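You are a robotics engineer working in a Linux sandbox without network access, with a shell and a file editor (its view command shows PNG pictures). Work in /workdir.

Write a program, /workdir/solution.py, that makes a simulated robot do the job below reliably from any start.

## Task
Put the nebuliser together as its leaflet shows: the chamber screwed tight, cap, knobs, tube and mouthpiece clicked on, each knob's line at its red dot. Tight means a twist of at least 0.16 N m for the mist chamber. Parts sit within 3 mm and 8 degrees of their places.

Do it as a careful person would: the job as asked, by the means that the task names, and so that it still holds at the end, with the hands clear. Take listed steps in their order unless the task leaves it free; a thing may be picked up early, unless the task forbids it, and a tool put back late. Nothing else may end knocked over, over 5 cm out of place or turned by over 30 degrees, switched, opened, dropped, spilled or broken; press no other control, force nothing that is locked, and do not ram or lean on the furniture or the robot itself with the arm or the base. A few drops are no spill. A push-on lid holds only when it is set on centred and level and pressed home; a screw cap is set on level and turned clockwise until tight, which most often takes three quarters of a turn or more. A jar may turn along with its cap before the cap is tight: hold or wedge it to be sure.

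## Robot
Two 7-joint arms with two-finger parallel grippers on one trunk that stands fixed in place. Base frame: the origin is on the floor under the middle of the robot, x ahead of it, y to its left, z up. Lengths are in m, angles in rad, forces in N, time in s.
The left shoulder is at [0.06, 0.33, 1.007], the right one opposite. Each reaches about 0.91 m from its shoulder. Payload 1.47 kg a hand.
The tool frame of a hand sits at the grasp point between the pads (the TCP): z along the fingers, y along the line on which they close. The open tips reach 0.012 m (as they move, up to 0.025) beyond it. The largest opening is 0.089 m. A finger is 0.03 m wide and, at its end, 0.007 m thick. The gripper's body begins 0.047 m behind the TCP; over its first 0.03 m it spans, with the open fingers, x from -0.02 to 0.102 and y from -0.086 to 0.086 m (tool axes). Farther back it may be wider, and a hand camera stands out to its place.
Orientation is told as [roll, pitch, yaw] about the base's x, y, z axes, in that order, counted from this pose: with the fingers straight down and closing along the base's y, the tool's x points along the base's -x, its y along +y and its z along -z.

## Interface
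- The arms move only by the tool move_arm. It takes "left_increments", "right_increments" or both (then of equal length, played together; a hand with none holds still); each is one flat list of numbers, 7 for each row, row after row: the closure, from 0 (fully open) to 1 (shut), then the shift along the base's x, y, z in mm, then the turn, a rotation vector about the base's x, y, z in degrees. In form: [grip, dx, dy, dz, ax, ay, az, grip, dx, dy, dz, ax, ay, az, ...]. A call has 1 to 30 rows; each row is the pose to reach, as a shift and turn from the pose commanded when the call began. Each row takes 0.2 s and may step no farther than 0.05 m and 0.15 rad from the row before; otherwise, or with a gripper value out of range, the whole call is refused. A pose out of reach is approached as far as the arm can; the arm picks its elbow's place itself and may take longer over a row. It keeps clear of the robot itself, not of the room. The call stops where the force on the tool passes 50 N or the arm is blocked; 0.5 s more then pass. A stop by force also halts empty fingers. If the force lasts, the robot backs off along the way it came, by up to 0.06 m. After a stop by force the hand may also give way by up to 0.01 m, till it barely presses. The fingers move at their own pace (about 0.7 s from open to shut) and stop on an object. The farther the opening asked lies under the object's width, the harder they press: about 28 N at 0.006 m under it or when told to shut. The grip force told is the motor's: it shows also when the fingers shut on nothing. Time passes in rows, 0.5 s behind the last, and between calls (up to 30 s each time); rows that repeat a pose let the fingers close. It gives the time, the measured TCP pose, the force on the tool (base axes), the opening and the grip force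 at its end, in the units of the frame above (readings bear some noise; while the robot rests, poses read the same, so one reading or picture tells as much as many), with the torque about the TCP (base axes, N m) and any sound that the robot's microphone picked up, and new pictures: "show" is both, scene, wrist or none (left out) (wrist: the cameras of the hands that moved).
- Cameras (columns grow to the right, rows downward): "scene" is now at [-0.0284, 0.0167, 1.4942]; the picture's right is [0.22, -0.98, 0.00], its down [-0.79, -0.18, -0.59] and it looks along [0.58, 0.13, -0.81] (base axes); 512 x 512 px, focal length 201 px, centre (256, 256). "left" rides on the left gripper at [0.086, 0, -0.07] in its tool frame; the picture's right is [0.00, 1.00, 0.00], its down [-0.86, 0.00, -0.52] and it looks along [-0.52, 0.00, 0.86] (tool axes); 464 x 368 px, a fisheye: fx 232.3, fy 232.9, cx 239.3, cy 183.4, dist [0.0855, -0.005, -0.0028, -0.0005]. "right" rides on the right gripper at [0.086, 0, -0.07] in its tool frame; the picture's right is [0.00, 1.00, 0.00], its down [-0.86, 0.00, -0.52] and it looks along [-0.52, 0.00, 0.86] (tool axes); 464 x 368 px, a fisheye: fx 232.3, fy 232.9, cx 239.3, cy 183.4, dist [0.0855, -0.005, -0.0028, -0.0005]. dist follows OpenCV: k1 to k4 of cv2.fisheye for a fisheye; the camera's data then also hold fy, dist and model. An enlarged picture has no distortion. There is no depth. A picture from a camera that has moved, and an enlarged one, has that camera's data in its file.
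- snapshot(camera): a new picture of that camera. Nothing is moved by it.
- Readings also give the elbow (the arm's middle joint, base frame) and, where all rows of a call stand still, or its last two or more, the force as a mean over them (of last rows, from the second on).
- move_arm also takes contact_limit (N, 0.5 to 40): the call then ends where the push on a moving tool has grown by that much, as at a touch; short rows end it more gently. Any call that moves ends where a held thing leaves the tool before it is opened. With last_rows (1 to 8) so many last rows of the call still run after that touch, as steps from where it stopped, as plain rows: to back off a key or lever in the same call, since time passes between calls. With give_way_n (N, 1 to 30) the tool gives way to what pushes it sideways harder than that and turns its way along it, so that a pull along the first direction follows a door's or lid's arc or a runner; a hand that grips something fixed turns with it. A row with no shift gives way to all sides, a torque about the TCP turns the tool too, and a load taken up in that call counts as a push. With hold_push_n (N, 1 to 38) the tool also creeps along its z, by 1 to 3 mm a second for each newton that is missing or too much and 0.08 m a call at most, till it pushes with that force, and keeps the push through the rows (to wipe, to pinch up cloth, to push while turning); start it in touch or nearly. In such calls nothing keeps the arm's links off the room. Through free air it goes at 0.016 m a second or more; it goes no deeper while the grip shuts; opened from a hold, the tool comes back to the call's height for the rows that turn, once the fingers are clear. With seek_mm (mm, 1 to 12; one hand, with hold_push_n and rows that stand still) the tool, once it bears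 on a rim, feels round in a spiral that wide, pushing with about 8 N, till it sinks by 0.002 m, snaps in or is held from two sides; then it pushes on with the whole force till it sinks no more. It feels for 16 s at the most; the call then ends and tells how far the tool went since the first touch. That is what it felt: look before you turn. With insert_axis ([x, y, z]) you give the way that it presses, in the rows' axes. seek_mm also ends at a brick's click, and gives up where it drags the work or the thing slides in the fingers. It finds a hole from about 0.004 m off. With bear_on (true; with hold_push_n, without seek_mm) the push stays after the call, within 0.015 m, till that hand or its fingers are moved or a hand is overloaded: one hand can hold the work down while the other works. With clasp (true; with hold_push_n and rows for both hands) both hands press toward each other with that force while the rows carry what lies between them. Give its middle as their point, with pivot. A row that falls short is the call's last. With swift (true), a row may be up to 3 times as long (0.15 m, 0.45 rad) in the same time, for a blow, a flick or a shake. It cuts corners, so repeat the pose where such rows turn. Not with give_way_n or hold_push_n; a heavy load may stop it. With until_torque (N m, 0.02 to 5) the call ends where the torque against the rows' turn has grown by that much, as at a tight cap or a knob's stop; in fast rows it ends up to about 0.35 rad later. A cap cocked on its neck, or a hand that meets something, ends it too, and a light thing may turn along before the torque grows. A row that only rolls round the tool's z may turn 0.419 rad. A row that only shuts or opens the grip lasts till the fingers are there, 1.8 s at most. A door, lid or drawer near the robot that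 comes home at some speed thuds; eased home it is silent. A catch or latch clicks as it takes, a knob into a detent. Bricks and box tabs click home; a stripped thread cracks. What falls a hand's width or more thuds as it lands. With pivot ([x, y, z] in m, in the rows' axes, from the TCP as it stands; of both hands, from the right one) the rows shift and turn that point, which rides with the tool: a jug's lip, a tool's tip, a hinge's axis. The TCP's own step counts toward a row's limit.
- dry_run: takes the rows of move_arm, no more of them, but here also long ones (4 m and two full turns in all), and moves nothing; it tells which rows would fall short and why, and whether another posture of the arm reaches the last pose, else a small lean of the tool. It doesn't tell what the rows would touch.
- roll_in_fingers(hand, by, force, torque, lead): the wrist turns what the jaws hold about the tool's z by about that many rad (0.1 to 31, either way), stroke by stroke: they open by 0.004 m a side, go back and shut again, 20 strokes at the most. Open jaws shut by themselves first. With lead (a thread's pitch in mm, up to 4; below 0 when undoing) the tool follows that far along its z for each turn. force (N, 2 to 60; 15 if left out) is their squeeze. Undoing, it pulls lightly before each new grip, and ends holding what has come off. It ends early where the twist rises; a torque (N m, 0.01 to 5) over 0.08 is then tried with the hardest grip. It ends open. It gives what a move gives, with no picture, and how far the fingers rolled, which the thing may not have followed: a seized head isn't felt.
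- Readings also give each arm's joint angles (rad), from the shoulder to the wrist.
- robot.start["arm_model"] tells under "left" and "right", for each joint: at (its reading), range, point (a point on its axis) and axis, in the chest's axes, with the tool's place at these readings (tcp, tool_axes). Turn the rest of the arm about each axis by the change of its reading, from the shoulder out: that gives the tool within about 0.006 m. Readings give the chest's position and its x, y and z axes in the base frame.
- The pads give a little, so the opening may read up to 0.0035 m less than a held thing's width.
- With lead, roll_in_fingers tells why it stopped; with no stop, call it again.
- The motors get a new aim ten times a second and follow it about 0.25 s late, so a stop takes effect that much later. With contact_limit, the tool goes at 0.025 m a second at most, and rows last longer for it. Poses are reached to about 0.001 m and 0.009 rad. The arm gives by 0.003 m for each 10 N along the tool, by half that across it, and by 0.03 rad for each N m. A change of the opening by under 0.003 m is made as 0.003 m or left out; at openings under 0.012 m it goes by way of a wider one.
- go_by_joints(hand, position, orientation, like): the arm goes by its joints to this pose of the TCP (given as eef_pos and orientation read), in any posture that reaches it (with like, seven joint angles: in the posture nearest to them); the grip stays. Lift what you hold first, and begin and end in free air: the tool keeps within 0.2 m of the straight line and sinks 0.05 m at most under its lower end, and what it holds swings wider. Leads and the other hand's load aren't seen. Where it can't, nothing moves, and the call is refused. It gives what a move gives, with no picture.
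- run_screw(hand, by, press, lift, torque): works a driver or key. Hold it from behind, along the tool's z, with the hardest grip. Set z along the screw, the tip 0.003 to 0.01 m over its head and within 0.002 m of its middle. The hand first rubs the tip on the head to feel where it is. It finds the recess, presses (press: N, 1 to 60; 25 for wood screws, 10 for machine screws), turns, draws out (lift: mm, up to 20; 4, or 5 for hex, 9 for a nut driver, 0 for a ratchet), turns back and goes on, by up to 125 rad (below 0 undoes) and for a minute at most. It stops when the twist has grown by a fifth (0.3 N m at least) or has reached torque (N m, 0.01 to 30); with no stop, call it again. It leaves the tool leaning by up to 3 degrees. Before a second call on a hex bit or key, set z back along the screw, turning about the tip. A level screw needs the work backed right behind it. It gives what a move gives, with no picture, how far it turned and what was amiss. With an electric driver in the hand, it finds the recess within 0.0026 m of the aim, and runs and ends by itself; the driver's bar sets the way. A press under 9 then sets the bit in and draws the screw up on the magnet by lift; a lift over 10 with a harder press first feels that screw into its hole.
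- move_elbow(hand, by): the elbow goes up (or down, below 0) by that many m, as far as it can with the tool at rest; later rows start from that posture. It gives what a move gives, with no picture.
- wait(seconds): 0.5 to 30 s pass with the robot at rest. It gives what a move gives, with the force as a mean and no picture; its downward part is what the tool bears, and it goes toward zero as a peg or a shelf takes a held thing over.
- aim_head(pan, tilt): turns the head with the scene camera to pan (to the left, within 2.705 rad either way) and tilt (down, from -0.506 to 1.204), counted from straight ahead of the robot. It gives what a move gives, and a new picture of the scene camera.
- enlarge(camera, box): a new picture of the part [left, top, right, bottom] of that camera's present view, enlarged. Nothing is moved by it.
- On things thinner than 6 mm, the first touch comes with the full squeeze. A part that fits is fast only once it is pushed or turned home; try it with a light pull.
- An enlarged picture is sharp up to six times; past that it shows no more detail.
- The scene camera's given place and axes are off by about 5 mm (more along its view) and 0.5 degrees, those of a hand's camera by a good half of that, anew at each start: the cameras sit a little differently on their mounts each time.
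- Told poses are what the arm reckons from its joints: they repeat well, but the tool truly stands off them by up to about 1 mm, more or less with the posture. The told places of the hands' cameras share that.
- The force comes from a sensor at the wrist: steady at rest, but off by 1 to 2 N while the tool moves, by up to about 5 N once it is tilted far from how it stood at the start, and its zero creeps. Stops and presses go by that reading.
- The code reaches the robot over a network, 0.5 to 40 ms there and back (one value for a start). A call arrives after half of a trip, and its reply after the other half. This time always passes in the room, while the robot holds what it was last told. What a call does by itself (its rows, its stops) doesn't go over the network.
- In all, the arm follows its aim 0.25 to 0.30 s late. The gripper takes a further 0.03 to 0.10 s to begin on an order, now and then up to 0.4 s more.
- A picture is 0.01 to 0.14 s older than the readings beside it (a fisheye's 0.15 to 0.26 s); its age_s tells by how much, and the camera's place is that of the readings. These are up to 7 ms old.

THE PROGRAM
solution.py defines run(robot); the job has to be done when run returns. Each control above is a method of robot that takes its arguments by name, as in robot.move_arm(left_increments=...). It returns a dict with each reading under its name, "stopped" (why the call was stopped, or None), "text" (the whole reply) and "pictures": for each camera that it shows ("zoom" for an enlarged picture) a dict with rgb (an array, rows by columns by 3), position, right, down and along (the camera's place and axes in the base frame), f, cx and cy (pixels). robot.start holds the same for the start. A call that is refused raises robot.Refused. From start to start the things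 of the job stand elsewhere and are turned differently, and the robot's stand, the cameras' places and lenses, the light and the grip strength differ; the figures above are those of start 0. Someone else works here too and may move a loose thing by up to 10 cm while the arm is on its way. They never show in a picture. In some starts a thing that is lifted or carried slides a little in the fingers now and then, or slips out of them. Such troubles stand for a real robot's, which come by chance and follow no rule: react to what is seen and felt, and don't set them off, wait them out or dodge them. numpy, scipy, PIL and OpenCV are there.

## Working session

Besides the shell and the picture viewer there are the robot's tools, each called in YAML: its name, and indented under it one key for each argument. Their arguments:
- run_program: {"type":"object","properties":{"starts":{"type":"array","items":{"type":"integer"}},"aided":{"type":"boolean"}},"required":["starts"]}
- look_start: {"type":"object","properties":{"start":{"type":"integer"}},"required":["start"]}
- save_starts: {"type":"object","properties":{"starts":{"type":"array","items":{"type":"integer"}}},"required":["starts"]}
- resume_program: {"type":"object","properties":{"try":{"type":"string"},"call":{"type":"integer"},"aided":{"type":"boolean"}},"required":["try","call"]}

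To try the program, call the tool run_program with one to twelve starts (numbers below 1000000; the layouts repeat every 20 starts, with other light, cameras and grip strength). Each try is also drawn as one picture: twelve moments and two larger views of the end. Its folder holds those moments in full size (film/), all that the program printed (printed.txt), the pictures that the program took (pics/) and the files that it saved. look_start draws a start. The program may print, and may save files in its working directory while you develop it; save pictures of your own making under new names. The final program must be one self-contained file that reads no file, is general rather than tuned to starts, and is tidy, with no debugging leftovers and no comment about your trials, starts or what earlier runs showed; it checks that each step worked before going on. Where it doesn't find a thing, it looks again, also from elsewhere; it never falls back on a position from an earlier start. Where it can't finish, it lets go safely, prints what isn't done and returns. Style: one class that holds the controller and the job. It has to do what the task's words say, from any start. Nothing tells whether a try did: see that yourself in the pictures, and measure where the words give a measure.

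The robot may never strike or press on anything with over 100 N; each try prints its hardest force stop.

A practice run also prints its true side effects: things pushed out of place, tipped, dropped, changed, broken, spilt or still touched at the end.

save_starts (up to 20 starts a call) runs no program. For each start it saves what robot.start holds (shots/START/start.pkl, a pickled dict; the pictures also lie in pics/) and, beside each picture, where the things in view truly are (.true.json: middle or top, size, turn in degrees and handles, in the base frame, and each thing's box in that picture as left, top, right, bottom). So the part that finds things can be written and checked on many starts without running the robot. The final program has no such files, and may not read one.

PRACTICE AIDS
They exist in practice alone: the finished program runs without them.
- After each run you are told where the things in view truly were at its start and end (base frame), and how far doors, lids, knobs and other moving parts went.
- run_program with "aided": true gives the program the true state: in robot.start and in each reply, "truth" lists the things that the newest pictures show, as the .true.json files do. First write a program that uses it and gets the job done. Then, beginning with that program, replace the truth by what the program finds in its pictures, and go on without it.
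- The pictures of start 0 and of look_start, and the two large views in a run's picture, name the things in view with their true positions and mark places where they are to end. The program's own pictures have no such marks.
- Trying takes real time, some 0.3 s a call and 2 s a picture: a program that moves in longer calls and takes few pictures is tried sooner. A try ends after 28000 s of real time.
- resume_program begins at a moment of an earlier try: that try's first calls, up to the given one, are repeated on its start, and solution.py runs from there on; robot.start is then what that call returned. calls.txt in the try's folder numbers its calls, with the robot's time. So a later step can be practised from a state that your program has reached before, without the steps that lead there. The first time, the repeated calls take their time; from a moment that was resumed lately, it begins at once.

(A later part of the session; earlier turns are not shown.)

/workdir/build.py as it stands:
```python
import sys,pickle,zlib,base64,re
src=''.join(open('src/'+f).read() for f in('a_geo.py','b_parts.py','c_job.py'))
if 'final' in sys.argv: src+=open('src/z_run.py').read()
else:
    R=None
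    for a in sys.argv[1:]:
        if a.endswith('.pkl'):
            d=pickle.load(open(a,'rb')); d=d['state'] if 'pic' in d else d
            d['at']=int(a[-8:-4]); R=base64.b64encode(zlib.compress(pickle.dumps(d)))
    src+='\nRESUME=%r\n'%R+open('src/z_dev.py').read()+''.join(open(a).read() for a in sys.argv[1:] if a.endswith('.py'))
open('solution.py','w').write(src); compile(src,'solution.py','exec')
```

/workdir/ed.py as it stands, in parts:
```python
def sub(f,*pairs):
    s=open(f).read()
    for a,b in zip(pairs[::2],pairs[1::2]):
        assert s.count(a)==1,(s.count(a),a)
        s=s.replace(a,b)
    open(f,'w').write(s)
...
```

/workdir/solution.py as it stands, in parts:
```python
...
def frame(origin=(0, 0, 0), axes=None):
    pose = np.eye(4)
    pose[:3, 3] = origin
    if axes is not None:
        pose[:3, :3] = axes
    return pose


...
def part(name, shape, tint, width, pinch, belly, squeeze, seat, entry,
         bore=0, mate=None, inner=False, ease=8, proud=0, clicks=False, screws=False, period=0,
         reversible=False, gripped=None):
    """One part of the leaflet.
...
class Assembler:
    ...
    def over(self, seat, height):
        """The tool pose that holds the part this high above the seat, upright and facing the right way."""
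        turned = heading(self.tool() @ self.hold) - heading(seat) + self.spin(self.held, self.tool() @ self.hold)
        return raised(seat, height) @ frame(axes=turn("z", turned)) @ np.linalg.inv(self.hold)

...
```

```bash
cd /workdir && cat lg.py; cat src/a_geo.py
```

```text
import sys,re
# lg.py run first last [keep-held]
d,a,b=sys.argv[1],int(sys.argv[2]),int(sys.argv[3]); out=[]
for l in open('runs/%s/log.txt'%d):
    m=re.match(r'\s*(?:held |fit )?(\d+) ',l); l=l.rstrip()
    if m: n=int(m[1])
    if not a<=n<=b: continue
    l=re.sub(r' +',' ',l); l=re.sub(r'stopped in row \d+ \(\w+ hand\): the (\w+ \w+).*','STOP \\1',l)
    if l.startswith(' held'):
        if out and re.match(r'%d t'%n,out[-1]): out[-1]+=' |'+l.split(' off')[1].replace(' seen','')
        continue
    l=re.sub(r' step \[.*?\]','',l).replace("('TRUE', ",'T ').replace('seen_from_','').replace('set_on/','')
    out.append(l[:170])
print('\n'.join(out))
from functools import lru_cache
from itertools import islice, product
from types import SimpleNamespace

import cv2
import numpy as np
from scipy.optimize import least_squares
from scipy.spatial.transform import Rotation

UP = np.array([0.0, 0.0, 1.0])
LEVEL = 1 - UP
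FULL_OPENING = 89
WRIST = np.array([-76, 0, -247])
WRIST_RADIUS = 50


def altered(record, **changes):
    return SimpleNamespace(**dict(vars(record), **changes))


def cheapest(choices):
    """Of tuples that begin with a cost, the one with the least."""
    return min(choices, key=lambda choice: choice[0])


def unit(vector):
    return vector / np.maximum(np.linalg.norm(vector, axis=-1, keepdims=True), 1e-9)


def turn(axis, degrees):
    return Rotation.from_euler(axis, degrees, degrees=True).as_matrix()


def frame(origin=(0, 0, 0), axes=None):
    pose = np.eye(4)
    pose[:3, 3] = origin
    if axes is not None:
        pose[:3, :3] = axes
    return pose


def carry(pose, points):
    return np.asarray(points) @ pose[:3, :3].T + pose[:3, 3]


def nudged(pose, step):
    """The pose shifted by step[:3] and turned about its origin by the vector step[3:]."""
    return frame(pose[:3, 3] + step[:3], Rotation.from_rotvec(step[3:]).as_matrix() @ pose[:3, :3])


def lathe(profile, place=None, marked=(), clear=False):
    """A turned piece. Its (radius, height) profile runs outward, up and back in.

    marked lists the corners that show even where they are not on the outline.
    """
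    profile = np.array(profile, float)
    low = profile[:, 1].min() - 1
    cells = np.rint((profile - [0, low]) * 10).astype(np.int32)
    solid = np.zeros(cells.max(axis=0)[::-1] + 10, np.uint8)
    if not clear:
        cv2.fillPoly(solid, [cells], 1)
    place = np.eye(4) if place is None else place
    return SimpleNamespace(profile=profile, low=low, marked=marked, place=place,
                           back=np.linalg.inv(place), solid=cv2.erode(solid, np.ones((5, 5))) > 0)


def placed(shape, pose):
    """The pieces of a shape, moved to a pose."""
    return [altered(piece, place=pose @ piece.place, back=np.linalg.inv(pose @ piece.place)) for piece in shape]


def piece_edges(piece, eye, spacing):
    """Points and tangents of the edges that a turned piece shows to an eye."""
    eye = carry(piece.back, eye)
    reach, bearing = np.hypot(eye[0], eye[1]), np.arctan2(eye[1], eye[0])
    corners = piece.profile
    sides = np.diff(corners, axis=0)
    normals = unit(sides[:, ::-1] * [1, -1])
    points, tangents = [np.zeros((0, 3))], [np.zeros((0, 3))]
    for i in range(1, len(corners) - 1):
        radius, height = corners[i]
        angle = np.linspace(0, 2 * np.pi, max(20, int(2 * np.pi * radius / spacing)), endpoint=False)
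        before, after = (n[0] * (reach * np.cos(angle - bearing) - radius) + n[1] * (eye[2] - height) > 0
                         for n in normals[i - 1:i + 1])
        if i in piece.marked:
            angle = angle[before | after]
        else:
            angle = angle[(before != after) & (normals[i - 1] @ sides[i] < 0)]
        cos, sin = np.cos(angle), np.sin(angle)
        points.append(np.column_stack([radius * cos, radius * sin, np.full_like(cos, height)]))
        tangents.append(np.column_stack([-sin, cos, np.zeros_like(cos)]))
    for corner, side, normal in zip(corners, sides, normals):
        count = int(np.linalg.norm(side) / spacing)
        if normal[0] < 0.05 or not count:
            continue
        grazing = (corner[0] - normal[1] * (eye[2] - corner[1]) / normal[0]) / max(reach, 1e-6)
        if abs(grazing) >= 1:
            continue
        along = corner + np.outer((np.arange(count) + 0.5) / count, side)
        for angle in bearing + np.arccos(grazing) * np.array([-1, 1]):
            plane = np.array([[np.cos(angle), np.sin(angle), 0], UP])
            points.append(along @ plane)
            tangents.append(np.tile(unit(side) @ plane, (count, 1)))
    return carry(piece.place, np.vstack(points)), np.vstack(tangents) @ piece.place[:3, :3].T


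def hidden(shape, points, eye):
    """Which points the shape hides from the eye, all in the shape's own frame."""
    rays = points[:, None] + unit(eye - points)[:, None] * np.arange(0.8, 90, 1.5)[:, None]
    blocked = np.zeros(len(points), bool)
    for piece in shape:
        local = carry(piece.back, rays)
        rows = np.clip((local[..., 2] - piece.low) * 10 + 0.5, 0, piece.solid.shape[0] - 1)
        columns = np.clip(np.hypot(local[..., 0], local[..., 1]) * 10 + 0.5, 0, piece.solid.shape[1] - 1)
        blocked |= piece.solid[rows.astype(int), columns.astype(int)].any(axis=1)
    return blocked


def make_view(picture, mount=np.eye(4), offset=0):
    """A picture with its camera. mount is how that truly sits off its told place on the arm, offset how the arm does."""
    axes = np.column_stack([picture["right"], picture["down"], picture["along"]])
    told = frame(np.asarray(picture["position"]) * 1000 + offset, Rotation.from_matrix(axes).as_matrix())
    rgb = np.asarray(picture["rgb"], np.float32)
    return SimpleNamespace(rgb=cv2.GaussianBlur(rgb, (0, 0), 0.8), told=told, pose=told @ mount, f=picture["f"],
                           centre=np.array([picture["cx"], picture["cy"]]) - 0.5,
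                           open=np.pad(np.ones_like(rgb[4:-4, 4:-4, 0]), 4), fields={})


def blanked(view, clouds):
    """The view without the places that these clouds of points take up in it."""
    free = view.open.copy()
    for points in clouds:
        cv2.fillConvexPoly(free, cv2.convexHull(project(view, points).astype(np.int32)), 0)
    return altered(view, open=free, fields={})


def project(view, points, camera=None):
    local = carry(np.linalg.inv(view.pose if camera is None else camera), points)
    return local[..., :2] / np.maximum(local[..., 2:], 1) * view.f + view.centre


def sample(image, pixels):
    flat = pixels.reshape(len(pixels), -1, 2).astype(np.float32)
    values = cv2.remap(image, flat, None, cv2.INTER_LINEAR, borderMode=cv2.BORDER_REPLICATE)
    return values.reshape(pixels.shape[:-1] + image.shape[2:])


def finger_reach(opening):
    """How far the fingertips stand beyond the TCP at this opening."""
    return np.interp(opening, [0, 20, 35, 50, 65, 78, 89], [25, 25.8, 25.2, 23.4, 20.5, 16.5, 12])


def finger_box(opening, side):
    """Corners of the room that one finger takes up, in the tool frame."""
    return [(x, side * (opening / 2 + out), finger_reach(opening) - back)
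            for x in (-17.5, 17.5) for back in (-2, 55) for out in (-1, 10 + 0.5 * back)]


def outline(view, shape, pose, spacing=1.0, covers=()):
    """The shape's visible edge points in its own frame, with their pixels and picture normals."""
    eye = carry(np.linalg.inv(pose), view.pose[:3, 3])
    points, tangents = map(np.vstack, zip(*(piece_edges(piece, eye, spacing) for piece in shape)))
    keep = ~hidden(shape, points, eye)
    for cover, place in covers:
        back = np.linalg.inv(place)
        keep &= ~hidden(cover, carry(back @ pose, points), carry(back, view.pose[:3, 3]))
    points, tangents = points[keep], tangents[keep]
    pixels = project(view, carry(pose, points))
    along = unit(project(view, carry(pose, points + 0.05 * tangents)) - pixels)
    return points, pixels, along[:, ::-1] * [1, -1]


def nearest_edges(view, pixels, normals, window):
    """Offsets along the normals to the clearest colour edges nearby, and how clear these are."""
    span = int(np.ceil(window)) + 2
    steps = np.arange(-span, span + 0.1, 0.5)
    strip = pixels[:, None] + normals[:, None] * steps[:, None]
    sideways = (normals[:, ::-1] * [1, -1])[:, None]
    colours = sum(sample(view.rgb, strip + k * sideways) for k in (-1.5, 0, 1.5)) / 3
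    slope = np.linalg.norm(colours[:, 2:] - colours[:, :-2], axis=2)
    left, middle, right = slope[:, :-2], slope[:, 1:-1], slope[:, 2:]
    steps = steps[2:-2]
    merit = np.sqrt(middle) * np.exp(-0.5 * (steps / window) ** 2) * ((middle >= left) & (middle > right))
    best = np.arange(len(pixels)), merit.argmax(axis=1)
    bend = np.minimum(left[best] - 2 * middle[best] + right[best], -1e-6)
    offsets = steps[best[1]] + np.clip(0.25 * (left[best] - right[best]) / bend, -0.25, 0.25)
    return offsets, np.clip((middle[best] - 2) / 6, 0, 1) * (merit[best] > 0)


def edge_rows(view, shape, pose, window, covers=()):
    """Weighted linear equations for a step of the shape's pose, and how well each edge point agrees."""
    points, pixels, normals = outline(view, shape, pose, covers=covers)
    seen = sample(view.open, pixels) > 0.5 if len(points) else []
    if sum(seen) < 12:
        return np.zeros((0, 6)), np.zeros(0), np.zeros(0)
    points, pixels, normals = points[seen], pixels[seen], normals[seen]
    scale = view.f / np.linalg.norm(carry(pose, points.mean(axis=0)) - view.pose[:3, 3])
    window = max(window * scale, 1.5)
    offsets, clarity = nearest_edges(view, pixels, normals, window)
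    steps = np.diag([1e-2] * 3 + [1e-4] * 3)
    moved = [project(view, carry(nudged(pose, step), points)) for step in steps]
    slopes = ((np.array(moved) - pixels) * normals).sum(axis=2).T / np.diag(steps)
    weights = np.sqrt(clarity) / (1 + (2 * offsets / window) ** 2) / np.hypot(1.0, 0.15 * scale)
    return slopes * weights[:, None], offsets * weights, clarity * (abs(offsets) < max(0.35 * scale, 1.0))


def fit_pose(views, shape, guess, slack, covers=(), windows=(1.5, 1.0, 0.7, 0.5, 0.4, 0.4)):
    """Lay the shape's edges on those in the views; returns the pose and the share that agrees.

    The columns of slack are the ways in which, and how far, the guess may be wrong.
    """
    slack = np.diag(slack) if np.ndim(slack) == 1 else slack
    amounts, pose, share = np.zeros(slack.shape[1]), guess, 0.0
    for window in windows:
        slopes, offsets, agree = map(np.concatenate, zip(*(edge_rows(v, shape, pose, window, covers) for v in views)))
        if not len(offsets):
            return pose, 0.0
        slopes = slopes @ slack
        amounts += np.linalg.solve(slopes.T @ slopes + np.eye(len(amounts)), slopes.T @ offsets - amounts)
        pose, share = nudged(guess, slack @ amounts), agree.mean()
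    return pose, share


def agreement(view, shape, pose, covers=()):
    """The share of the shape's visible edges that lie on edges in the view."""
    agree = edge_rows(view, shape, pose, 0.5, covers)[2]
    return agree.mean() if len(agree) else 0.0


def edge_field(view, blur):
    """Per pixel, how clearly (up to 1) and across which direction the colour changes."""
    soft = cv2.GaussianBlur(view.rgb, (0, 0), blur)
    across, down = (cv2.Sobel(soft, cv2.CV_32F, *order) * blur / 8 for order in ((1, 0), (0, 1)))
    tensor = np.dstack([(across * across).sum(axis=2), (across * down).sum(axis=2), (down * down).sum(axis=2)])
    power = tensor[..., 0] + tensor[..., 2]
    around = cv2.dilate(power, np.ones((2 * int(1.5 * blur) + 1,) * 2))
    return np.dstack([tensor[..., 0] - tensor[..., 2], 2 * tensor[..., 1]]) / (around + 9)[..., None]


def likeness(view, ground, tint):
    """Per pixel, how well its colour, taken against the board's, agrees with the tint."""
    red, green, blue = np.moveaxis(np.log((view.rgb + 8) / (ground + 8)), -1, 0)
    light = np.maximum(np.maximum(red, green), blue)
    spread = 0.09 + 0.3 * np.hypot(*tint[:2])
    hue = np.exp(-0.5 * ((red - green - tint[0]) ** 2 + (blue - green - tint[1]) ** 2) / spread ** 2)
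    stands_out = np.clip(np.maximum(light / 0.3, np.hypot(red - green, blue - green) / 0.25) - 0.3, 0, 1)
    return (hue * stands_out * np.exp(-0.5 * ((light - tint[2]) / 0.6) ** 2)).astype(np.float32)


def match(view, shape, pose, shifts, covers=(), paint=None, coarse=False):
    """For each shift of the pose, how well the view shows the shape's edges.

    With paint, the shape also has to be filled with it, and edges that all run one way count less.
    """
    scale = view.f / np.linalg.norm(pose[:3, 3] - view.pose[:3, 3])
    blur = max(round((2.8 if coarse else 1.4) * scale) / 2, 1.0)
    if blur not in view.fields:
        view.fields[blur] = np.dstack([edge_field(view, blur) * view.open[..., None], view.open])
    points, _, normals = outline(view, shape, pose, 2.0, covers)
    if len(points) < 12:
        return np.zeros(len(shifts))
    pixels = project(view, carry(pose, points) + shifts[:, None])
    wanted = np.column_stack([normals[:, 0] ** 2 - normals[:, 1] ** 2, 2 * normals[:, 0] * normals[:, 1]])
    found = sample(view.fields[blur], pixels)
    count = np.maximum(found[..., 2:].sum(axis=1), len(points) / 2)
    support = (found[..., :2] * wanted).sum(axis=2) / count
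    scores = support.sum(axis=1)
    if paint is None:
        return scores
    one_way = np.linalg.norm((support - scores[:, None] * found[..., 2] / count) @ wanted, axis=1)
    filled = sample(paint, 0.8 * pixels + 0.2 * pixels.mean(axis=1, keepdims=True)).mean(axis=1)
    return (scores - 0.7 * one_way) * np.sqrt(filled)


def best_pose(view, shape, guesses, shifts, covers=(), paint=None):
    """Of the guessed poses, each moved by each shift, the one that the view shows best, and its score."""
    scores = np.array([match(view, shape, guess, shifts, covers, paint) for guess in guesses])
    guess, shift = np.unravel_index(scores.argmax(), scores.shape)
    return frame(shifts[shift]) @ guesses[guess], scores.max()


def aligned(view, shape, pose, covers):
    """The view with its camera shifted by the little that lays the shape, at this pose, on the picture."""
    across = view.pose[:3, :2]
    seen, _ = best_pose(view, shape, [pose], grid(2.5, 0.5, *across.T), covers)
    seen, _ = fit_pose([view], shape, seen, np.vstack([across, np.zeros((3, 2))]), covers, windows=(0.6,))
    return altered(view, pose=frame(pose[:3, 3] - seen[:3, 3]) @ view.pose)


def grid(reach, step, first=(1, 0, 0), second=(0, 1, 0)):
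    """Shifts that cover a square in the plane of two directions."""
    ticks = np.arange(-reach, reach + step / 2, step)
    return np.stack(np.meshgrid(ticks, ticks), axis=-1).reshape(-1, 2) @ np.array([first, second], float)


def bearing_of(vector):
    return np.degrees(np.arctan2(vector[1], vector[0]))


def heading(pose):
    """The bearing of a pose's x axis, in degrees."""
    return bearing_of(pose[:3, 0])


def slant(pose):
    """How far a pose's z axis is off the vertical, in degrees."""
    return np.degrees(np.arccos(np.clip(pose[2, 2], -1, 1)))


def wrapped(angle, period=360):
    return (angle + period / 2) % period - period / 2


def pinch_point(tool, opening):
    """The point between the fingertips, near their lower corner, with which parts are taken."""
    return carry(tool, [-9, 0, finger_reach(opening)])


def leaning(point, bearing, tilt, opening):
    """The tool pose with the fingertips at the point, leaning toward the bearing, the camera ahead of them."""
    axes = turn("z", bearing) @ turn("y", -tilt) @ np.diag([1.0, -1, -1])
    return frame(point - pinch_point(frame(axes=axes), opening), axes)


def fingertips_on(point, bearing):
    """The tool pose in which the lower corner of the nearly shut fingers rests on the point."""
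    return leaning(point, bearing, 25, 7) @ frame((5.5, 0, 0))


def upright_tilt(hold):
    """The tool's tilt at which a part with this pose in the tool frame stands upright."""
    return np.degrees(np.arctan2(hold[0, 2], -hold[2, 2]))


def tilt_of(tool):
    return np.degrees(np.arcsin(tool[2, 0]))


def raised(pose, height):
    return frame(height * UP) @ pose


def swung(pose, centre, degrees):
    """The pose turned about the vertical through the centre."""
    return frame(centre, turn("z", degrees)) @ frame(-centre) @ pose


def step_between(start, goal):
    return np.r_[goal[:3, 3] - start[:3, 3], Rotation.from_matrix(goal[:3, :3] @ start[:3, :3].T).as_rotvec()]


def route(poses, pace):
    """Poses along straight lines through the given ones, at most a pace apart."""
    way = [poses[0]]
    for start, goal in zip(poses, poses[1:]):
        step = step_between(start, goal)
        count = int(max(np.linalg.norm(step[:3]) / pace, np.linalg.norm(step[3:]) / 0.12)) + 1
        way += [nudged(start, step * (i + 1) / count) for i in range(count)]
    return way


def apart(first, second):
    """The level distance between two poses."""
    return np.linalg.norm(first[:2, 3] - second[:2, 3])


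@lru_cache
def hand_points(opening):
    """Points on the fingers, the gripper's body and its camera, in the tool frame."""
    fingers = [(x, side * (opening / 2 + out), finger_reach(opening) - back)
               for x in (-15, 0, 15) for side in (-1, 1) for back in (0, 12, 25, 45) for out in (0, 7 + 0.4 * back)]
    body = [(x, y, z) for x in (-20, 20) for y in np.linspace(-86, 86, 9) for z in (-47, -75)]
    wrist = [(45 * np.cos(angle), 45 * np.sin(angle), z) for angle in np.arange(1.5, 5, 0.8) for z in range(-250, -90, 25)]
    return np.vstack([fingers, body, wrist, grid(1, 0.5) * [32, 35, 0] + [70, 0, -47]])


def stretch(shoulder, tool):
    """How far the wrist is from the shoulder with the tool at this pose."""
    way = shoulder - carry(tool, WRIST * UP)
    along = way @ tool[:3, 2]
    return np.hypot(along, np.linalg.norm(way - along * tool[:3, 2]) + WRIST[0])


def tipped(pose, pivot, rotation):
    """The pose turned by the rotation vector about the pivot."""
    return frame(pivot, Rotation.from_rotvec(rotation).as_matrix()) @ frame(-pivot) @ pose
```

```bash
cd /workdir && python3 lg.py 027_start43 103 212 | cut -c1-165
```

```text
 fit 103 above filter cap 0.48 [720.04 77.51 802.88] yaw 2.4 sl 0.0 T [0.721, 0.077], 0.803, 3.0, 0)
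===== mist knob after call 103
104 t229 hover/travel/play r [ 629.39 -127.63 955.03] yaw 0.0 sl 160.3 L [ 0. 0.2 -0.2 -0.01] w 88.4 0
 survey {'mouthpiece': [774.0, -121.0, 0], 'mist knob': [613.0, -128.0, 0], 'timer knob': [616.0, -199.0, 0]}
 fit 106 measure mist knob 0.79 [ 612.87 -127.96 750.88] yaw 2.7 sl 0.0 T [0.614, -0.129], 0.751, 3.0, 0)
107 t235 hover/travel/play l [581.3 272.4 892.4] yaw 115.0 sl 158.3 L [-0.1 0.2 -0.2 0. ] w 88.7 0
 pick 107 mist knob right w 24 [ 612.87 -127.96 750.88] yaw 2.7 sl 0.0 bearing 30 tilt 20 effort 3
108 t239 approach/travel/play r [ 613.39 -127.63 813.93] yaw 29.8 sl 160.1 L [-0.3 -0.1 -0.4 -0.01] w 43.9 0
 fit 109 measure mist knob 0.66 [ 613.64 -129.85 750.88] yaw 3.7 sl 0.0 T [0.614, -0.129], 0.751, 3.0, 0)
110 t241 pick/take/play r [ 612.19 -129.83 805.73] yaw 30.3 sl 160.0 L [-0.1 0. -0.3 0. ] w 43.9 0
111 t242 pick/take/play r [ 614.29 -130.33 784.23] yaw 29.9 sl 160.0 L [-0.1 0.3 -0.2 -0.02] w 43.9 0
112 t243 take/settle/play r [ 613.39 -130.23 784.33] yaw 29.9 sl 160.0 L [-0.1 0.2 -0.2 0. ] w 43.9 0
113 t245 take/grip/play r [ 613.49 -130.23 784.43] yaw 29.9 sl 160.0 L [ 0.2 -0.1 0.1 -0.01] w 24.1 23
 fit 114 above mist knob 0.88 [ 613.88 -130.51 750.88] yaw 1.4 sl 0.0 T [0.614, -0.13], 0.751, 3.0, 0)
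115 t247 lift/play r [ 613.09 -130.03 804.23] yaw 29.8 sl 160.0 L [ 0.1 0. -0.3 -0.02] w 24.1 23 | [0.5 1.3 1. ] tilt 0 yaw 3.0
116 t251 travel/play r [630.69 67.07 869.93] yaw 30.8 sl 159.7 L [-0.2 0.1 -0.3 -0.03] w 24.1 23 | [0.8 0.1 0.3] tilt 0 yaw 4.0
 fit 117 match_base nebuliser base 0.83 [695.83 24.86 752.35] yaw 2.5 sl 0.0 T [0.696, 0.025], 0.751, 3.0, 0)
118 t254 play r [666.49 87.87 869.33] yaw 31.0 sl 159.9 L [-0.1 -0.1 0. -0.01] w 24.1 23 | [ 1. -0.5 -0.1] tilt 0 yaw 4.0
119 t255 play r [667.09 87.97 856.53] yaw 31.5 sl 160.3 L [ 0.1 0.1 0.2 -0.02] w 24.1 23 | [ 0.6 -0.6 0.7] tilt 0 yaw 4.0
 fit 121 side mist knob 1.00 [668.9 88.29 822.8 ] yaw 2.9 sl 0.1 T [0.668, 0.087], 0.823, 4.0, 0)
 fit 121 above mist knob 0.80 [667.38 87.67 822.98] yaw 2.3 sl 0.3 T [0.668, 0.087], 0.823, 4.0, 0)
 fit 121 side mist knob 1.00 [668.87 88.34 822.82] yaw 2.9 sl 0.1 T [0.668, 0.087], 0.823, 4.0, 0)
 fit 121 above mist knob 0.77 [667.39 87.65 822.82] yaw 2.5 sl 0.1 T [0.668, 0.087], 0.823, 4.0, 0)
122 t258 play r [665.99 87.87 851.63] yaw 31.3 sl 160.0 L [ 0. 0. -0.2 -0.02] w 24.1 23 | [0.7 0.2 0.6] tilt 1 yaw 4.0
123 t259 settle/play r [667.09 87.87 850.33] yaw 31.3 sl 160.0 L [-0.1 0. -0.2 -0.03] w 24.1 23 | [ 0.6 0.2 -0.1] tilt 1 yaw 4.0
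124 t260 settle/play r [666.99 87.97 850.33] yaw 31.3 sl 160.0 L [ 0. 0.1 -0.2 -0.03] w 24.1 23 | [ 0.7 0.1 -0.1] tilt 1 yaw 4.0
125 t261 settle/play r [665.99 86.67 851.23] yaw 31.3 sl 160.0 L [ 0.2 0. -0.1 -0.02] w 24.1 23 | [0.7 0.4 0. ] tilt 1 yaw 4.0
126 t262 settle/play r [666.89 87.77 851.33] yaw 31.3 sl 160.0 L [ 0.1 -0.1 -0.1 -0.01] w 24.1 23 | [ 0.8 0.3 -0.1] tilt 1 yaw 4.0
127 t263 lower/lower/play r [666.89 87.97 847.93] yaw 31.3 sl 160.1 L [-0.6 0.2 0.1 0. ] w 24.1 23 STOP force on | [0.8 0.1 0.3] tilt 1 yaw 5.0
128 t265 yields/bear/play r [665.39 87.87 845.43] yaw 31.4 sl 160.1 L [0.5 2.4 0.7 0. ] w 24.1 22 | [ 1.3 -0.7 -0.2] tilt 1 yaw 4.0
129 t266 lower/lower/play r [665.39 87.77 842.93] yaw 31.4 sl 160.1 L [-0.1 1.2 -0.2 -0.01] w 24.1 22 STOP force on | [ 1.3 -0.6 0.3] tilt 1 yaw 5.0
130 t267 yields/bear/play r [665.29 87.97 841.43] yaw 31.4 sl 160.4 L [ 1.4 2.6 1. -0.01] w 24.1 23 | [ 1.5 -0.8 -0.2] tilt 1 yaw 5.0
131 t268 lower/lower/play r [665.49 87.67 840.73] yaw 31.4 sl 160.3 L [ 0.6 2.7 -0.4 -0.01] w 24.1 24 STOP force on | [ 0.3 -0.5 0.5] tilt 1 yaw 5.0
 lowered mist knob True gap 4.3
132 t269 unload/play r [665.49 87.87 840.93] yaw 31.4 sl 160.7 L [ 1.9 2.1 -0.3 0. ] w 24.1 23 | [ 0.4 -0.6 0.3] tilt 1 yaw 5.0
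133 t270 unload/play r [665.59 87.97 840.23] yaw 31.4 sl 160.9 L [ 0. 0.8 0.1 -0.01] w 24.1 23 | [ 0.4 -0.6 0. ] tilt 1 yaw 5.0
134 t272 release/play r [665.69 87.97 840.33] yaw 31.4 sl 160.9 L [-0.2 0.1 0.2 -0.01] w 36.0 0
135 t273 release/play r [665.19 88.17 880.43] yaw 31.4 sl 160.9 L [-0.2 0. 0. -0.01] w 36.0 0
 fit 136 side mist knob 0.86 [667.9 88.04 804.25] yaw 2.5 sl 0.0 T [0.667, 0.088], 0.805, 9.0, 0)
 fit 137 above mist knob 0.73 [665.59 88.51 804.88] yaw 8.7 sl 0.0 T [0.667, 0.088], 0.805, 9.0, 0)
!!!!! TROUBLE the mist knob does not sit right
138 t275 attempt/recover/play r [665.09 88.07 880.93] yaw 31.4 sl 160.9 L [-0.3 0.2 0. -0.02] w 45.9 0
139 t280 hover/travel/play r [ 625.89 -380.33 973.93] yaw 0.2 sl 164.8 L [ 0. -0.1 0.2 0. ] w 88.7 0
140 t281 attempt/recover/park/unwind r [ 626.79 -379.23 973.93] yaw 0.2 sl 164.8 L [-0.1 0. 0.1 -0.01] w 88.7 0
141 t287 hover/travel/play l [625.8 380.3 973.9] yaw 0.1 sl 165.1 L [-0.1 -0.3 0.1 0.01] w 88.7 0
142 t288 attempt/recover/park/unwind l [625.8 380.2 974.4] yaw 0.1 sl 165.1 L [-0.4 -0.3 0.2 0. ] w 88.7 0
===== mist knob after call 142
143 t292 hover/travel/play l [696.6 75.6 878.9] yaw -21.7 sl 171.8 L [ 0.1 -0.4 -0.3 0. ] w 88.7 0
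145 t295 hover/travel/play l [659.1 192.7 885.6] yaw -21.8 sl 158.2 L [-0.1 -0.2 0.1 0.01] w 88.7 0
147 t299 hover/travel/play l [553.8 133.1 876.2] yaw -22.1 sl 135.1 L [-0.6 0.1 0.7 0.01] w 88.7 0
149 t302 hover/travel/play l [588.9 16.7 885.8] yaw -21.5 sl 157.8 L [-0.1 0.1 0.2 -0.01] w 88.7 0
 examine 150 mist knob [666.86 87.74 813.62] sl 1 dir -110 share 0.78 [0.667, 0.088, 0.813] 0
151 t328 hover/travel/play l [625.2 379.7 973.9] yaw -0.1 sl 165.0 L [-0.1 0. 0.1 -0.01] w 88.7 0
152 t329 find/search/park/unwind l [625.2 380. 973.8] yaw -0.1 sl 165.0 L [-0.1 -0.1 0.1 0. ] w 88.7 0
153 t329 find/search/park/unwind r [ 625.99 -379.73 973.53] yaw 0.2 sl 164.8 L [0. 0.2 0.2 0. ] w 88.7 0
154 t333 hover/travel/play l [629.5 87.3 955.2] yaw 0.1 sl 159.9 L [ 0. -0.2 0.1 0. ] w 88.7 0
 fit 156 find_base nebuliser base 0.97 [695.86 24.78 750.88] yaw 3.3 sl 0.0 T [0.696, 0.025], 0.751, 3.0, 0)
 fit 157 measure mist knob 0.73 [666.99 87.92 805.32] yaw 9.5 sl 0.0 T [0.667, 0.088], 0.805, 9.0, 0)
 pick 157 mist knob left w 24 [666.99 87.92 805.32] yaw 9.5 sl 0.0 bearing -20 tilt 20 effort 3
158 t368 approach/travel/play l [666.9 88.6 868.3] yaw -20.0 sl 160.1 L [ 0. -0.1 0.3 -0.01] w 44.5 0
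 fit 159 measure mist knob 0.75 [666.77 87.66 805.32] yaw 9.6 sl 0.0 T [0.667, 0.088], 0.805, 9.0, 0)
160 t370 pick/take/play l [666.6 87.7 860.4] yaw -19.8 sl 160.0 L [-0.2 -0.2 0. 0.01] w 44.5 0
161 t372 pick/take/play l [666.9 87.3 838.1] yaw -19.8 sl 160.0 L [-0.4 -0.2 0. 0.01] w 44.5 0
162 t372 take/settle/play l [667. 87.4 838.4] yaw -19.8 sl 160.0 L [-0.4 -0.1 0.1 0.01] w 44.5 0
163 t374 take/settle/play l [665.9 88.7 838.7] yaw -19.8 sl 160.0 L [ 0. -0.2 0.2 0. ] w 44.5 0
164 t374 take/settle/play l [666.1 87.9 838.5] yaw -19.8 sl 160.0 L [-0.2 -0.2 -0.2 0.01] w 44.5 0
165 t376 take/grip/play l [666.2 88. 838.7] yaw -20.3 sl 160.0 L [ 0. 0.1 0.2 -0.02] w 24.1 22
 fit 166 above mist knob 0.86 [666.86 87.14 805.32] yaw 9.9 sl 0.0 T [0.666, 0.088], 0.805, 9.0, 0)
167 t378 lift/play l [666.7 87.4 870.6] yaw -20.3 sl 160.0 L [-0.2 0.3 0.1 -0.01] w 24.1 22 | [-0.4 1.5 -0.5] tilt 0 yaw 9.0
168 t381 travel/play l [627.8 107.5 869.8] yaw -26.6 sl 159.8 L [ 0.1 0.1 0.3 -0.01] w 24.1 22 | [-0.5 1.4 -0.7] tilt 0 yaw 3.0
169 t387 hover/travel/play r [580.89 -96.83 892.53] yaw -115.4 sl 158.1 L [ 0.4 0.3 0.2 -0.01] w 88.7 0
 fit 170 match_base nebuliser base 0.79 [696.17 24.86 751.06] yaw 3.3 sl 0.0 T [0.696, 0.025], 0.751, 3.0, 0)
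171 t390 play l [666. 87.5 869.5] yaw -27.0 sl 160.3 L [ 0.3 0. 0.5 -0.01] w 24.1 22 | [-0.5 1.3 -0.4] tilt 0 yaw 3.0
172 t391 play l [665.5 89. 855.6] yaw -26.8 sl 159.6 L [ 0.3 0. 0.4 -0.01] w 24.1 22 | [-0.2 1.1 -0.5] tilt 0 yaw 3.0
 fit 174 side mist knob 1.00 [666.25 87.9 824.26] yaw 3.4 sl 0.9 T [0.666, 0.089], 0.821, 3.0, 0)
 fit 174 above mist knob 0.89 [666.32 88.46 822.23] yaw 3.1 sl 0.4 T [0.666, 0.089], 0.821, 3.0, 0)
 fit 174 side mist knob 1.00 [666.25 87.9 824.26] yaw 3.4 sl 0.9 T [0.666, 0.089], 0.821, 3.0, 0)
 fit 174 above mist knob 0.80 [667.08 88.04 824.26] yaw 2.1 sl 0.9 T [0.666, 0.089], 0.821, 3.0, 0)
175 t394 play l [665.8 87.7 850.5] yaw -26.9 sl 160.3 L [ 0.1 -0.1 0.4 0. ] w 24.1 23 | [-0.4 0.6 -0.4] tilt 0 yaw 3.0
176 t396 lower/lower/play l [666. 87.5 838.9] yaw -26.9 sl 160.3 L [ 0. 0.4 0.4 -0.01] w 24.1 23 STOP force on | [ 0.4 -0.2 -0.8] tilt 0 yaw 3.0
 lowered mist knob True gap 2.6
177 t397 release/play l [666. 87.5 838.8] yaw -26.9 sl 160.3 L [ 0.1 0.3 -0.2 -0.01] w 36.0 0
178 t399 release/play l [665.8 87.6 879.6] yaw -26.9 sl 160.3 L [ 0.2 0.2 0.1 -0.02] w 36.0 0
 fit 179 side mist knob 0.88 [667.26 86.88 807.68] yaw 3.3 sl 0.1 T [0.666, 0.087], 0.805, 2.0, 0)
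 fit 180 above mist knob 0.76 [666.24 86.96 804.88] yaw 3.0 sl 0.0 T [0.666, 0.087], 0.805, 2.0, 0)
181 t401 press_home/play l [668.9 86.1 856.2] yaw -26.8 sl 154.9 L [-0.3 0.4 0.1 -0.01] w 6.1 0
182 t403 press_home/play l [668.9 85.5 850.5] yaw -26.8 sl 154.9 L [ 0.1 -0.2 0.6 0.01] w 6.1 0 STOP force on
183 t404 press_home/bear/play l [668.1 85.3 850.6] yaw -27.0 sl 155.2 L [ 0.5 -0.5 4.4 0. ] w 6.1 0
184 t406 press_home/bear/play l [668.3 85.5 850.5] yaw -27.0 sl 155.4 L [ 0.3 -0.9 8.8 -0.01] w 6.1 0
185 t407 press_home/bear/play l [668.4 85.6 850.4] yaw -27.0 sl 155.1 L [-0.1 -0.5 12.9 0. ] w 6.1 0
186 t408 press_home/bear/play l [668.6 85.5 850.2] yaw -27.0 sl 155.4 L [ 0.5 -0.3 17.3 0.01] w 6.1 0
187 t410 press_home/bear/play l [668.4 85.2 848.9] yaw -26.8 sl 155.4 L [ 0.7 -1.2 19.9 0.03] w 6.1 0 {'heard': 'snap'}
188 t412 unload/bear/play l [669.3 86.3 850.7] yaw -26.8 sl 155.1 L [ 0.4 -0.2 0. -0.01] w 6.1 0
189 t413 press_home/play l [669.1 86.2 862.7] yaw -26.8 sl 155.1 L [ 0.4 -0.2 -0.2 -0.01] w 6.1 0
190 t414 press_home/play l [665.8 87.6 879.5] yaw -27.0 sl 160.0 L [ 0.6 -0.3 -0.1 -0.01] w 53.7 0
 fit 191 side mist knob 0.83 [666.95 87.02 806.61] yaw 3.3 sl 0.3 T [0.666, 0.088], 0.803, 2.0, 0)
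 fit 192 above mist knob 0.76 [666.2 87.51 802.88] yaw 3.1 sl 0.0 T [0.666, 0.088], 0.803, 2.0, 0)
!!!!! TROUBLE the mist knob does not sit right
193 t416 attempt/recover/play l [665.4 87.7 879.2] yaw -27.0 sl 160.2 L [ 0.3 -0.2 0.3 0.01] w 63.6 0
194 t420 hover/travel/play l [625.7 379.4 974.4] yaw -0.0 sl 165.1 L [ 0.2 -0.4 -0.3 0. ] w 88.7 0
195 t421 attempt/recover/park/unwind l [625.7 380.5 974.1] yaw -0.0 sl 165.1 L [ 0.4 -0.3 -0.4 -0.01] w 88.7 0
196 t427 hover/travel/play r [ 625.89 -379.93 974.03] yaw -0.0 sl 165.1 L [ 0.5 -0. -0.1 -0.01] w 88.7 0
197 t428 attempt/recover/park/unwind r [ 626.89 -379.53 974.03] yaw -0.0 sl 165.1 L [ 0.7 -0. -0.3 0.01] w 88.7 0
===== mist knob after call 197
198 t432 hover/travel/play l [695.8 75.4 879.2] yaw -21.7 sl 172.0 L [ 0.4 -0.3 -0.7 -0.01] w 88.7 0
200 t435 hover/travel/play l [658.7 192.5 885.9] yaw -22.0 sl 158.1 L [ 0.4 -0.1 0. -0.01] w 88.7 0
202 t438 hover/travel/play l [553.6 132.3 875.8] yaw -21.8 sl 134.8 L [ 0.1 0.1 0. -0.01] w 88.7 0
204 t441 hover/travel/play l [587.8 16.4 885.8] yaw -21.6 sl 157.8 L [ 0.3 -0. -0.1 -0.02] w 88.7 0
 examine 205 mist knob [666.74 87.36 812.39] sl 0 dir 149 share 0.75 [0.666, 0.088, 0.812] 0
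206 t465 hover/travel/play l [625.7 379.9 973.6] yaw -0.1 sl 165.3 L [ 0.3 -0.2 -0.3 0. ] w 88.7 0
207 t466 find/search/park/unwind l [625.6 379.8 974.4] yaw -0.1 sl 165.2 L [ 0.5 -0.4 -0.4 0. ] w 88.7 0
208 t467 find/search/park/unwind r [ 626.79 -379.53 973.93] yaw -0.0 sl 165.1 L [ 0.5 -0. -0.3 0. ] w 88.7 0
209 t471 hover/travel/play l [629.1 87.6 955. ] yaw -0.1 sl 159.7 L [ 0.2 -0.4 -0.5 0.01] w 88.7 0
 fit 211 find_base nebuliser base 0.96 [696.15 24.83 750.88] yaw 3.2 sl 0.0 T [0.696, 0.025], 0.751, 3.0, 0)
 fit 212 measure mist knob 0.75 [666.97 87.58 804.09] yaw 2.6 sl 0.0 T [0.666, 0.088], 0.803, 2.0, 0)
===== timer knob after call 212
```

```bash
cd /workdir && cp -r src src_027 && head -12 src/a_geo.py && cat src/b_parts.py && python3 build.py final && awk 'length>120{print FILENAME": "FNR": "length}' solution.py && python3 - <<'E'
import ast,re
src=open('solution.py').read(); t=ast.parse(src)
names=[n.name for n in ast.walk(t) if isinstance(n,(ast.FunctionDef,ast.ClassDef))]+[x.id for n in t.body if isinstance(n,ast.Assign) for x in n.targets if isinstance(x,ast.Name)]+[a.asname or a.name for n in t.body if isinstance(n,(ast.Import,ast.ImportFrom)) for a in n.names]
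for n in names:
    c=len(re.findall(r'\b'+n+r'\b',src))
    if c<2: print('unused',n)
for f in ast.walk(t):
    if isinstance(f,ast.FunctionDef):
        used={x.id for x in ast.walk(f) if isinstance(x,ast.Name) and isinstance(x.ctx,ast.Load)}
        for a in f.args.args:
            if a.arg not in used: print('unused arg',f.name,a.arg)
        for x in ast.walk(f):
            if isinstance(x,ast.Name) and isinstance(x.ctx,ast.Store) and x.id not in used and x.id!='_': print('unused var',f.name,x.id)
E
```

```text
from functools import lru_cache
from itertools import islice, product
from types import SimpleNamespace

import cv2
import numpy as np
from scipy.optimize import least_squares
from scipy.spatial.transform import Rotation

UP = np.array([0.0, 0.0, 1.0])
LEVEL = 1 - UP
FULL_OPENING = 89


def disc(radius, height, place=None):
    """A flat round mark."""
    return lathe([(radius + 0.1, height), (radius, height), (0, height)], place, marked=(1,), clear=True)


def oval(along, across=1.0):
    return np.diag([along, across, 1, 1])


def shaft(y):
    return lathe([(0, 52), (3, 52), (3, 61.5), (2.2, 63.3), (0, 63.3)], frame((-26, y, 0)))


def part(name, shape, tint, width, pinch, belly, squeeze, seat, entry,
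         bore=0, mate=None, inner=False, ease=8, proud=0, clicks=False, screws=False, period=0,
         reversible=False, gripped=None):
    """One part of the leaflet.

    tint: its colour against the board's (red and blue over green, brightness; logarithms)
    width, squeeze: how wide it is between the fingers, and by how much they close under that
    pinch, belly: the heights at which it is taken to be fitted and to be turned over
    seat, entry: where its foot ends up in the base's frame, and how far above that it first meets something
    bore: the radius of the hole in its foot
    mate, inner: the part that centres it, and whether it goes into its seat rather than over it
    ease: the push that may be used to get it on, in newtons
    proud: how far above its seat it rests when it is only set on
    period: the turn after which it looks the same again, 0 for a round one
    reversible: whether its two ends are alike
    gripped: its shape between fingers that close along y, for a soft part
    """
    corners = np.vstack([piece.profile for piece in shape if piece.solid.any()])
    mouth = [disc(bore, 0.2, frame(axes=turn("x", 180)))] if bore else None
    return SimpleNamespace(name=name, shape=shape, tint=tint, width=width, pinch=pinch, belly=belly, squeeze=squeeze,
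                           seat=frame(seat), entry=entry, mouth=mouth, mate=mate, inner=inner, ease=ease, proud=proud,
                           clicks=clicks, screws=screws, period=period, reversible=reversible, gripped=gripped or shape,
                           corners=corners, radius=corners[:, 0].max(), height=corners[:, 1].max())


def middle_of(item, pose):
    return carry(pose, [0, 0, item.height / 2])


def envelope(item):
    """Points on the two ends of the cylinder that just holds a part."""
    end = unit(grid(1, 0.5)) * (item.radius + 2)
    return np.vstack([end, end + UP * item.height])


def lowest(item, pose):
    return pose[2, 3] + (item.corners @ [-np.hypot(*pose[:2, 2]), pose[2, 2]]).min()


def highest(item, pose):
    return pose[2, 3] + (item.corners @ [np.hypot(*pose[:2, 2]), pose[2, 2]]).max()


def resting(item, place, axes):
    """The pose with these axes in which a part touches the ground, its middle over the place."""
    pose = frame(place - axes[:, 2] * item.height / 2, axes)
    return raised(pose, place[2] - lowest(item, pose))


def flipped(item, pose):
    return pose @ frame(UP * item.height, turn("y", 180))


def squared(item, pose, tool):
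    """The pose that closing fingers give a part: square to them, unless they take it by its ends."""
    axis, across = pose[:3, 2], tool[:3, 1]
    if abs(axis @ across) > 0.7:
        return pose
    square = unit(axis - (axis @ across) * across)
    pose = tipped(pose, carry(pose, [0, 0, item.belly]), np.cross(axis, square))
    return pose if item.period else frame(pose[:3, 3], np.column_stack([np.cross(across, square), across, square]))


def pinches(item, pose):
    """Ways to take a part however it lies: how poor the hold is, the part as it fills the fingers, the tool pose."""
    for bearing in bearing_of(pose[:3, 2]) + np.arange(0, 360, 15):
        skew = abs(pose[:3, 2] @ turn("z", bearing)[:, 1])
        if skew < 0.27:
            form, flaw = item, 30 * skew
        elif skew > 0.97 and item.height < FULL_OPENING - 20:
            form, flaw = altered(item, width=item.height, belly=item.height / 2), 8
        else:
            continue
        for tilt, shift in product(range(-25, 76, 5), (0, 9, 18)):
            take = leaning(carry(pose, [0, 0, form.belly]), bearing, tilt, form.width) @ frame((-shift, 0, 4))
            tips = carry(take, hand_points(form.width))[:, 2].min()
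            rise = max(0, lowest(item, pose) + 1.5 - tips)
            if rise < 7:
                yield flaw + rise ** 2 / 2, form, raised(take, rise)
            if (tilt, shift) in ((0, 9), (5, 0), (10, 0)) and (form is not item or abs(pose[2, 2]) > 0.94):
                yield flaw + 25 + tilt, form, raised(take, highest(item, pose) - 5 - tips)


def landings(item, hold):
    """Tool poses that rest a held part on the origin, upright or else lying, with the hand off the ground."""
    found = []
    for tilt in (upright_tilt(hold), *range(-25, 76, 10)):
        if -31 < tilt < 78:
            pose = resting(item, np.zeros(3), (leaning(np.zeros(3), 0, tilt, item.width) @ hold)[:3, :3])
            put = pose @ np.linalg.inv(hold)
            if (slant(pose) < 5 or abs(slant(pose) - 90) < 14) and carry(put, hand_points(item.width))[:, 2].min() > 0:
                found.append(put)
    return found


# Frames of the base and the parts: origin under the middle of the foot, z up, x toward the base's back.
BASE = [
    disc(1.85, 52.2, frame((-8, 64, 0))), disc(1.85, 52.2, frame((-8, 18, 0))), shaft(64), shaft(18),
    lathe([(14.5, 52), (14.5, 60), (11.4, 60), (11.4, 52)], frame((28, 50, 0)), marked=(1, 2)),
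    lathe([(26.4, 52), (26.4, 68), (22.4, 68), (22.4, 52)], frame((0, -45, 0)), marked=(2,)),
    disc(7.9, 52.5, frame((28, 50, 0))), disc(11, 52.5, frame((0, -45, 0))),
]
HOUSING = [lathe([(0, 0), (radius, 0), (radius, 51), (0, 51)], frame((x * (55 - radius), y * (90 - radius), 0)))
           for radius, x in ((55, 0), (18, -1), (18, 1)) for y in (-1, 0, 1)]
BASE_HALF = np.array([55, 90])
BASE_TOP = 52
BASE_POSTS = [((0, -45, 0), 27, 68), ((28, 50, 0), 15, 60), ((-26, 64, 0), 4, 64), ((-26, 18, 0), 4, 64)]
BOARD = frame((-10, 0, 0))
BOARD_HALF = np.array([160, 310])
BOARD_THICKNESS = 11
ATTITUDES = [turn("z", bearing) @ turn("y", lean) for lean in (0, 20, 40, 60, 77, 90, 100, 120, 140, 160, 180)
             for bearing in np.linspace(0, 360, 1 + int(23.5 * np.sin(np.radians(lean))), endpoint=False)]
FILTER = [(0, 0), (9.3, 0), (11, 1.8), (11, 20), (9.7, 21.3), (0, 21.3)]
KNOB = [lathe([(0, 0), (12, 0), (12, 15.6), (11, 16.6), (0, 16.6)], marked=(1, 3)),
        lathe([(0, 1), (1.2, 1), (1.2, 11.3), (0, 11.3)], frame((0, 0, 16.9), turn("y", 90)) @ oval(0.2), clear=True)]
PARTS = {item.name: item for item in [
    part("air filter", [lathe(FILTER, marked=(1, 4))], gripped=[lathe(FILTER, oval(1.03, 0.9), marked=(4,))],
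         tint=(0.17, -0.72, 0.75), width=22, pinch=11, belly=11, squeeze=3,
         seat=(28, 50, 52), entry=8, inner=True, ease=0, proud=1.5, reversible=True),
    part("filter cap", [lathe([(0, 0), (18, 0), (18, 23.7), (17, 24.7), (0, 24.7)], marked=(1, 3))],
         tint=(-0.87, -0.04, 0.18), width=36, pinch=10, belly=12, squeeze=9,
         seat=(28, 50, 52), entry=21.3, bore=15.1, proud=2, clicks=True),
    part("mist knob", KNOB,
         tint=(-0.48, 0.49, 0.53), width=24, pinch=6, belly=8.5, squeeze=9,
         seat=(-26, 64, 52), entry=11.5, bore=3.3, proud=2, clicks=True, period=360),
    part("timer knob", KNOB,
         tint=(0.05, -0.03, 0.42), width=24, pinch=6, belly=8.5, squeeze=9,
         seat=(-26, 18, 52), entry=11.5, bore=3.3, proud=2, clicks=True, period=360),
    part("cup holder ring", [lathe([(18.4, 5), (18.4, 0), (20.5, 0), (22, 1.5), (22, 5), (25.8, 5), (25.8, 14.7),
                                    (18.4, 14.7), (18.4, 5)], marked=(1, 7))],
         tint=(0.76, -0.74, 0.5), width=51.6, pinch=8.5, belly=10, squeeze=4,
         seat=(0, -45, 63), entry=5, inner=True),
    part("medicine cup", [lathe([(0, 0), (16.2, 0), (18, 2), (18, 22.3), (23, 22.3), (23, 31), (15, 31), (15, 3),
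                                 (3, 3), (3, 24.8), (2, 26.8), (0, 26.8)], marked=(6, 10))],
         tint=(0.07, -0.08, 0.7), width=46, pinch=25, belly=26.5, squeeze=4,
         seat=(0, -45, 55.6), entry=22.3, inner=True),
    part("green baffle", [lathe([(0, 0), (6.6, 0), (6.6, 31.2), (13.5, 31.2), (13.5, 40.5), (5.7, 43.7), (0, 44)])],
         tint=(-0.53, -0.51, 0.17), width=27, pinch=28, belly=35, squeeze=4,
         seat=(0, -45, 60), entry=26.6, mate="medicine cup"),
    part("mist chamber", [lathe([(0, 0), (30.2, 0), (30.2, 14), (30, 14.3), (30, 58.1), (26.9, 62.3), (9, 62.3),
                                 (9, 78.5), (8, 80), (6, 80), (0, 80)], marked=(2, 9))],
         tint=(-0.08, 0.05, 0.65), width=60, pinch=35, belly=35, squeeze=10,
         seat=(0, -45, 52), entry=51, proud=8, screws=True),
    part("ribbed tube", [lathe([(0, 0), (12.5, 0), (12.5, 47.6), (9, 47.6), (9, 61), (7.3, 62.7), (6, 62.7),
                                (0, 62.7)], marked=(6,))],
         tint=(-0.23, 0.14, 0.3), width=25, pinch=28, belly=26, squeeze=9,
         seat=(0, -45, 115.8), entry=16.2, mate="mist chamber", proud=2, clicks=True),
    part("mouthpiece", [lathe([(0, 0), (12.6, 0), (12.6, 16), (11.2, 22), (0, 22)]),
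                        lathe([(0, 22), (11.1, 22), (13.1, 28), (14, 47), (12.6, 48.7), (0, 48.7)], oval(0.55)),
                        disc(11, 48.9, oval(0.42))],
         tint=(0.05, -0.06, 0.7), width=25.2, pinch=6, belly=12, squeeze=9,
         seat=(0, -45, 164), entry=14.5, mate="ribbed tube", ease=12, proud=5.5, clicks=True, period=180),
]}
solution.py: 120: 121
solution.py: 373: 123
unused __init__
unused arg rest_pose self
unused arg sightings self
```

```bash
cd /workdir && cat ed.py && python3 - <<'E'
from ed import *
s=open(A).read()
open(A,'w').write('''"""Puts the nebuliser together in the order of its leaflet.

The base and the parts are found by laying the edges of their shapes on the camera pictures. One hand takes each
part and lowers it by feel while the camera of the other watches from the side; the part is then pressed until it
clicks or screwed tight, and looked over. A step that fails is taken up again from wherever it has left the part.

Lengths are in millimetres, and poses are 4 x 4 matrices in the robot's base frame.
"""
'''+s)
sub(A,'''"""A picture with its camera. mount is how that truly sits off its told place on the arm, offset how the arm does."""''','''"""A picture with its camera; mount and offset tell how the camera and its arm stand off their told places."""''',
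'''    wrist = [(45 * np.cos(angle), 45 * np.sin(angle), z) for angle in np.arange(1.5, 5, 0.8) for z in range(-250, -90, 25)]
''','''    wrist = [(45 * np.cos(angle), 45 * np.sin(angle), z)
             for angle in np.arange(1.5, 5, 0.8) for z in range(-250, -90, 25)]
''')
E
python3 build.py final; awk 'length>120{print FILENAME": "FNR": "length}' solution.py; grep -n -B3 -A2 '^SIDES' solution.py; cp solution.py final_028.py
```

```text
def sub(f,*pairs):
    s=open(f).read()
    for a,b in zip(pairs[::2],pairs[1::2]):
        assert s.count(a)==1,(s.count(a),a)
        s=s.replace(a,b)
    open(f,'w').write(s)
def method(f,name,new,indent='    '):
    import re
    s=open(f).read()
    m=re.search(r'^%sdef %s\(.*?(?=^%s(def |# |class )|^[A-Za-z#]|\Z)'%(indent,name,indent),s,re.S|re.M)
    tail=re.search(r'\n*\Z',m.group(0)).group(0)
    open(f,'w').write(s[:m.start()]+(new.strip('\n')+tail if new else '')+s[m.end():])
A,B,C,Z='src/a_geo.py','src/b_parts.py','src/c_job.py','src/z_dev.py'
561-         tint=(0.05, -0.06, 0.7), width=25.2, pinch=6, belly=12, squeeze=9,
562-         seat=(0, -45, 164), entry=14.5, mate="ribbed tube", ease=12, proud=5.5, clicks=True, period=180),
563-]}
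564:SIDES = {"left": 1, "right": -1}
565-OTHER = {"left": "right", "right": "left"}
566-EASY_STRETCH = 260, 600
```

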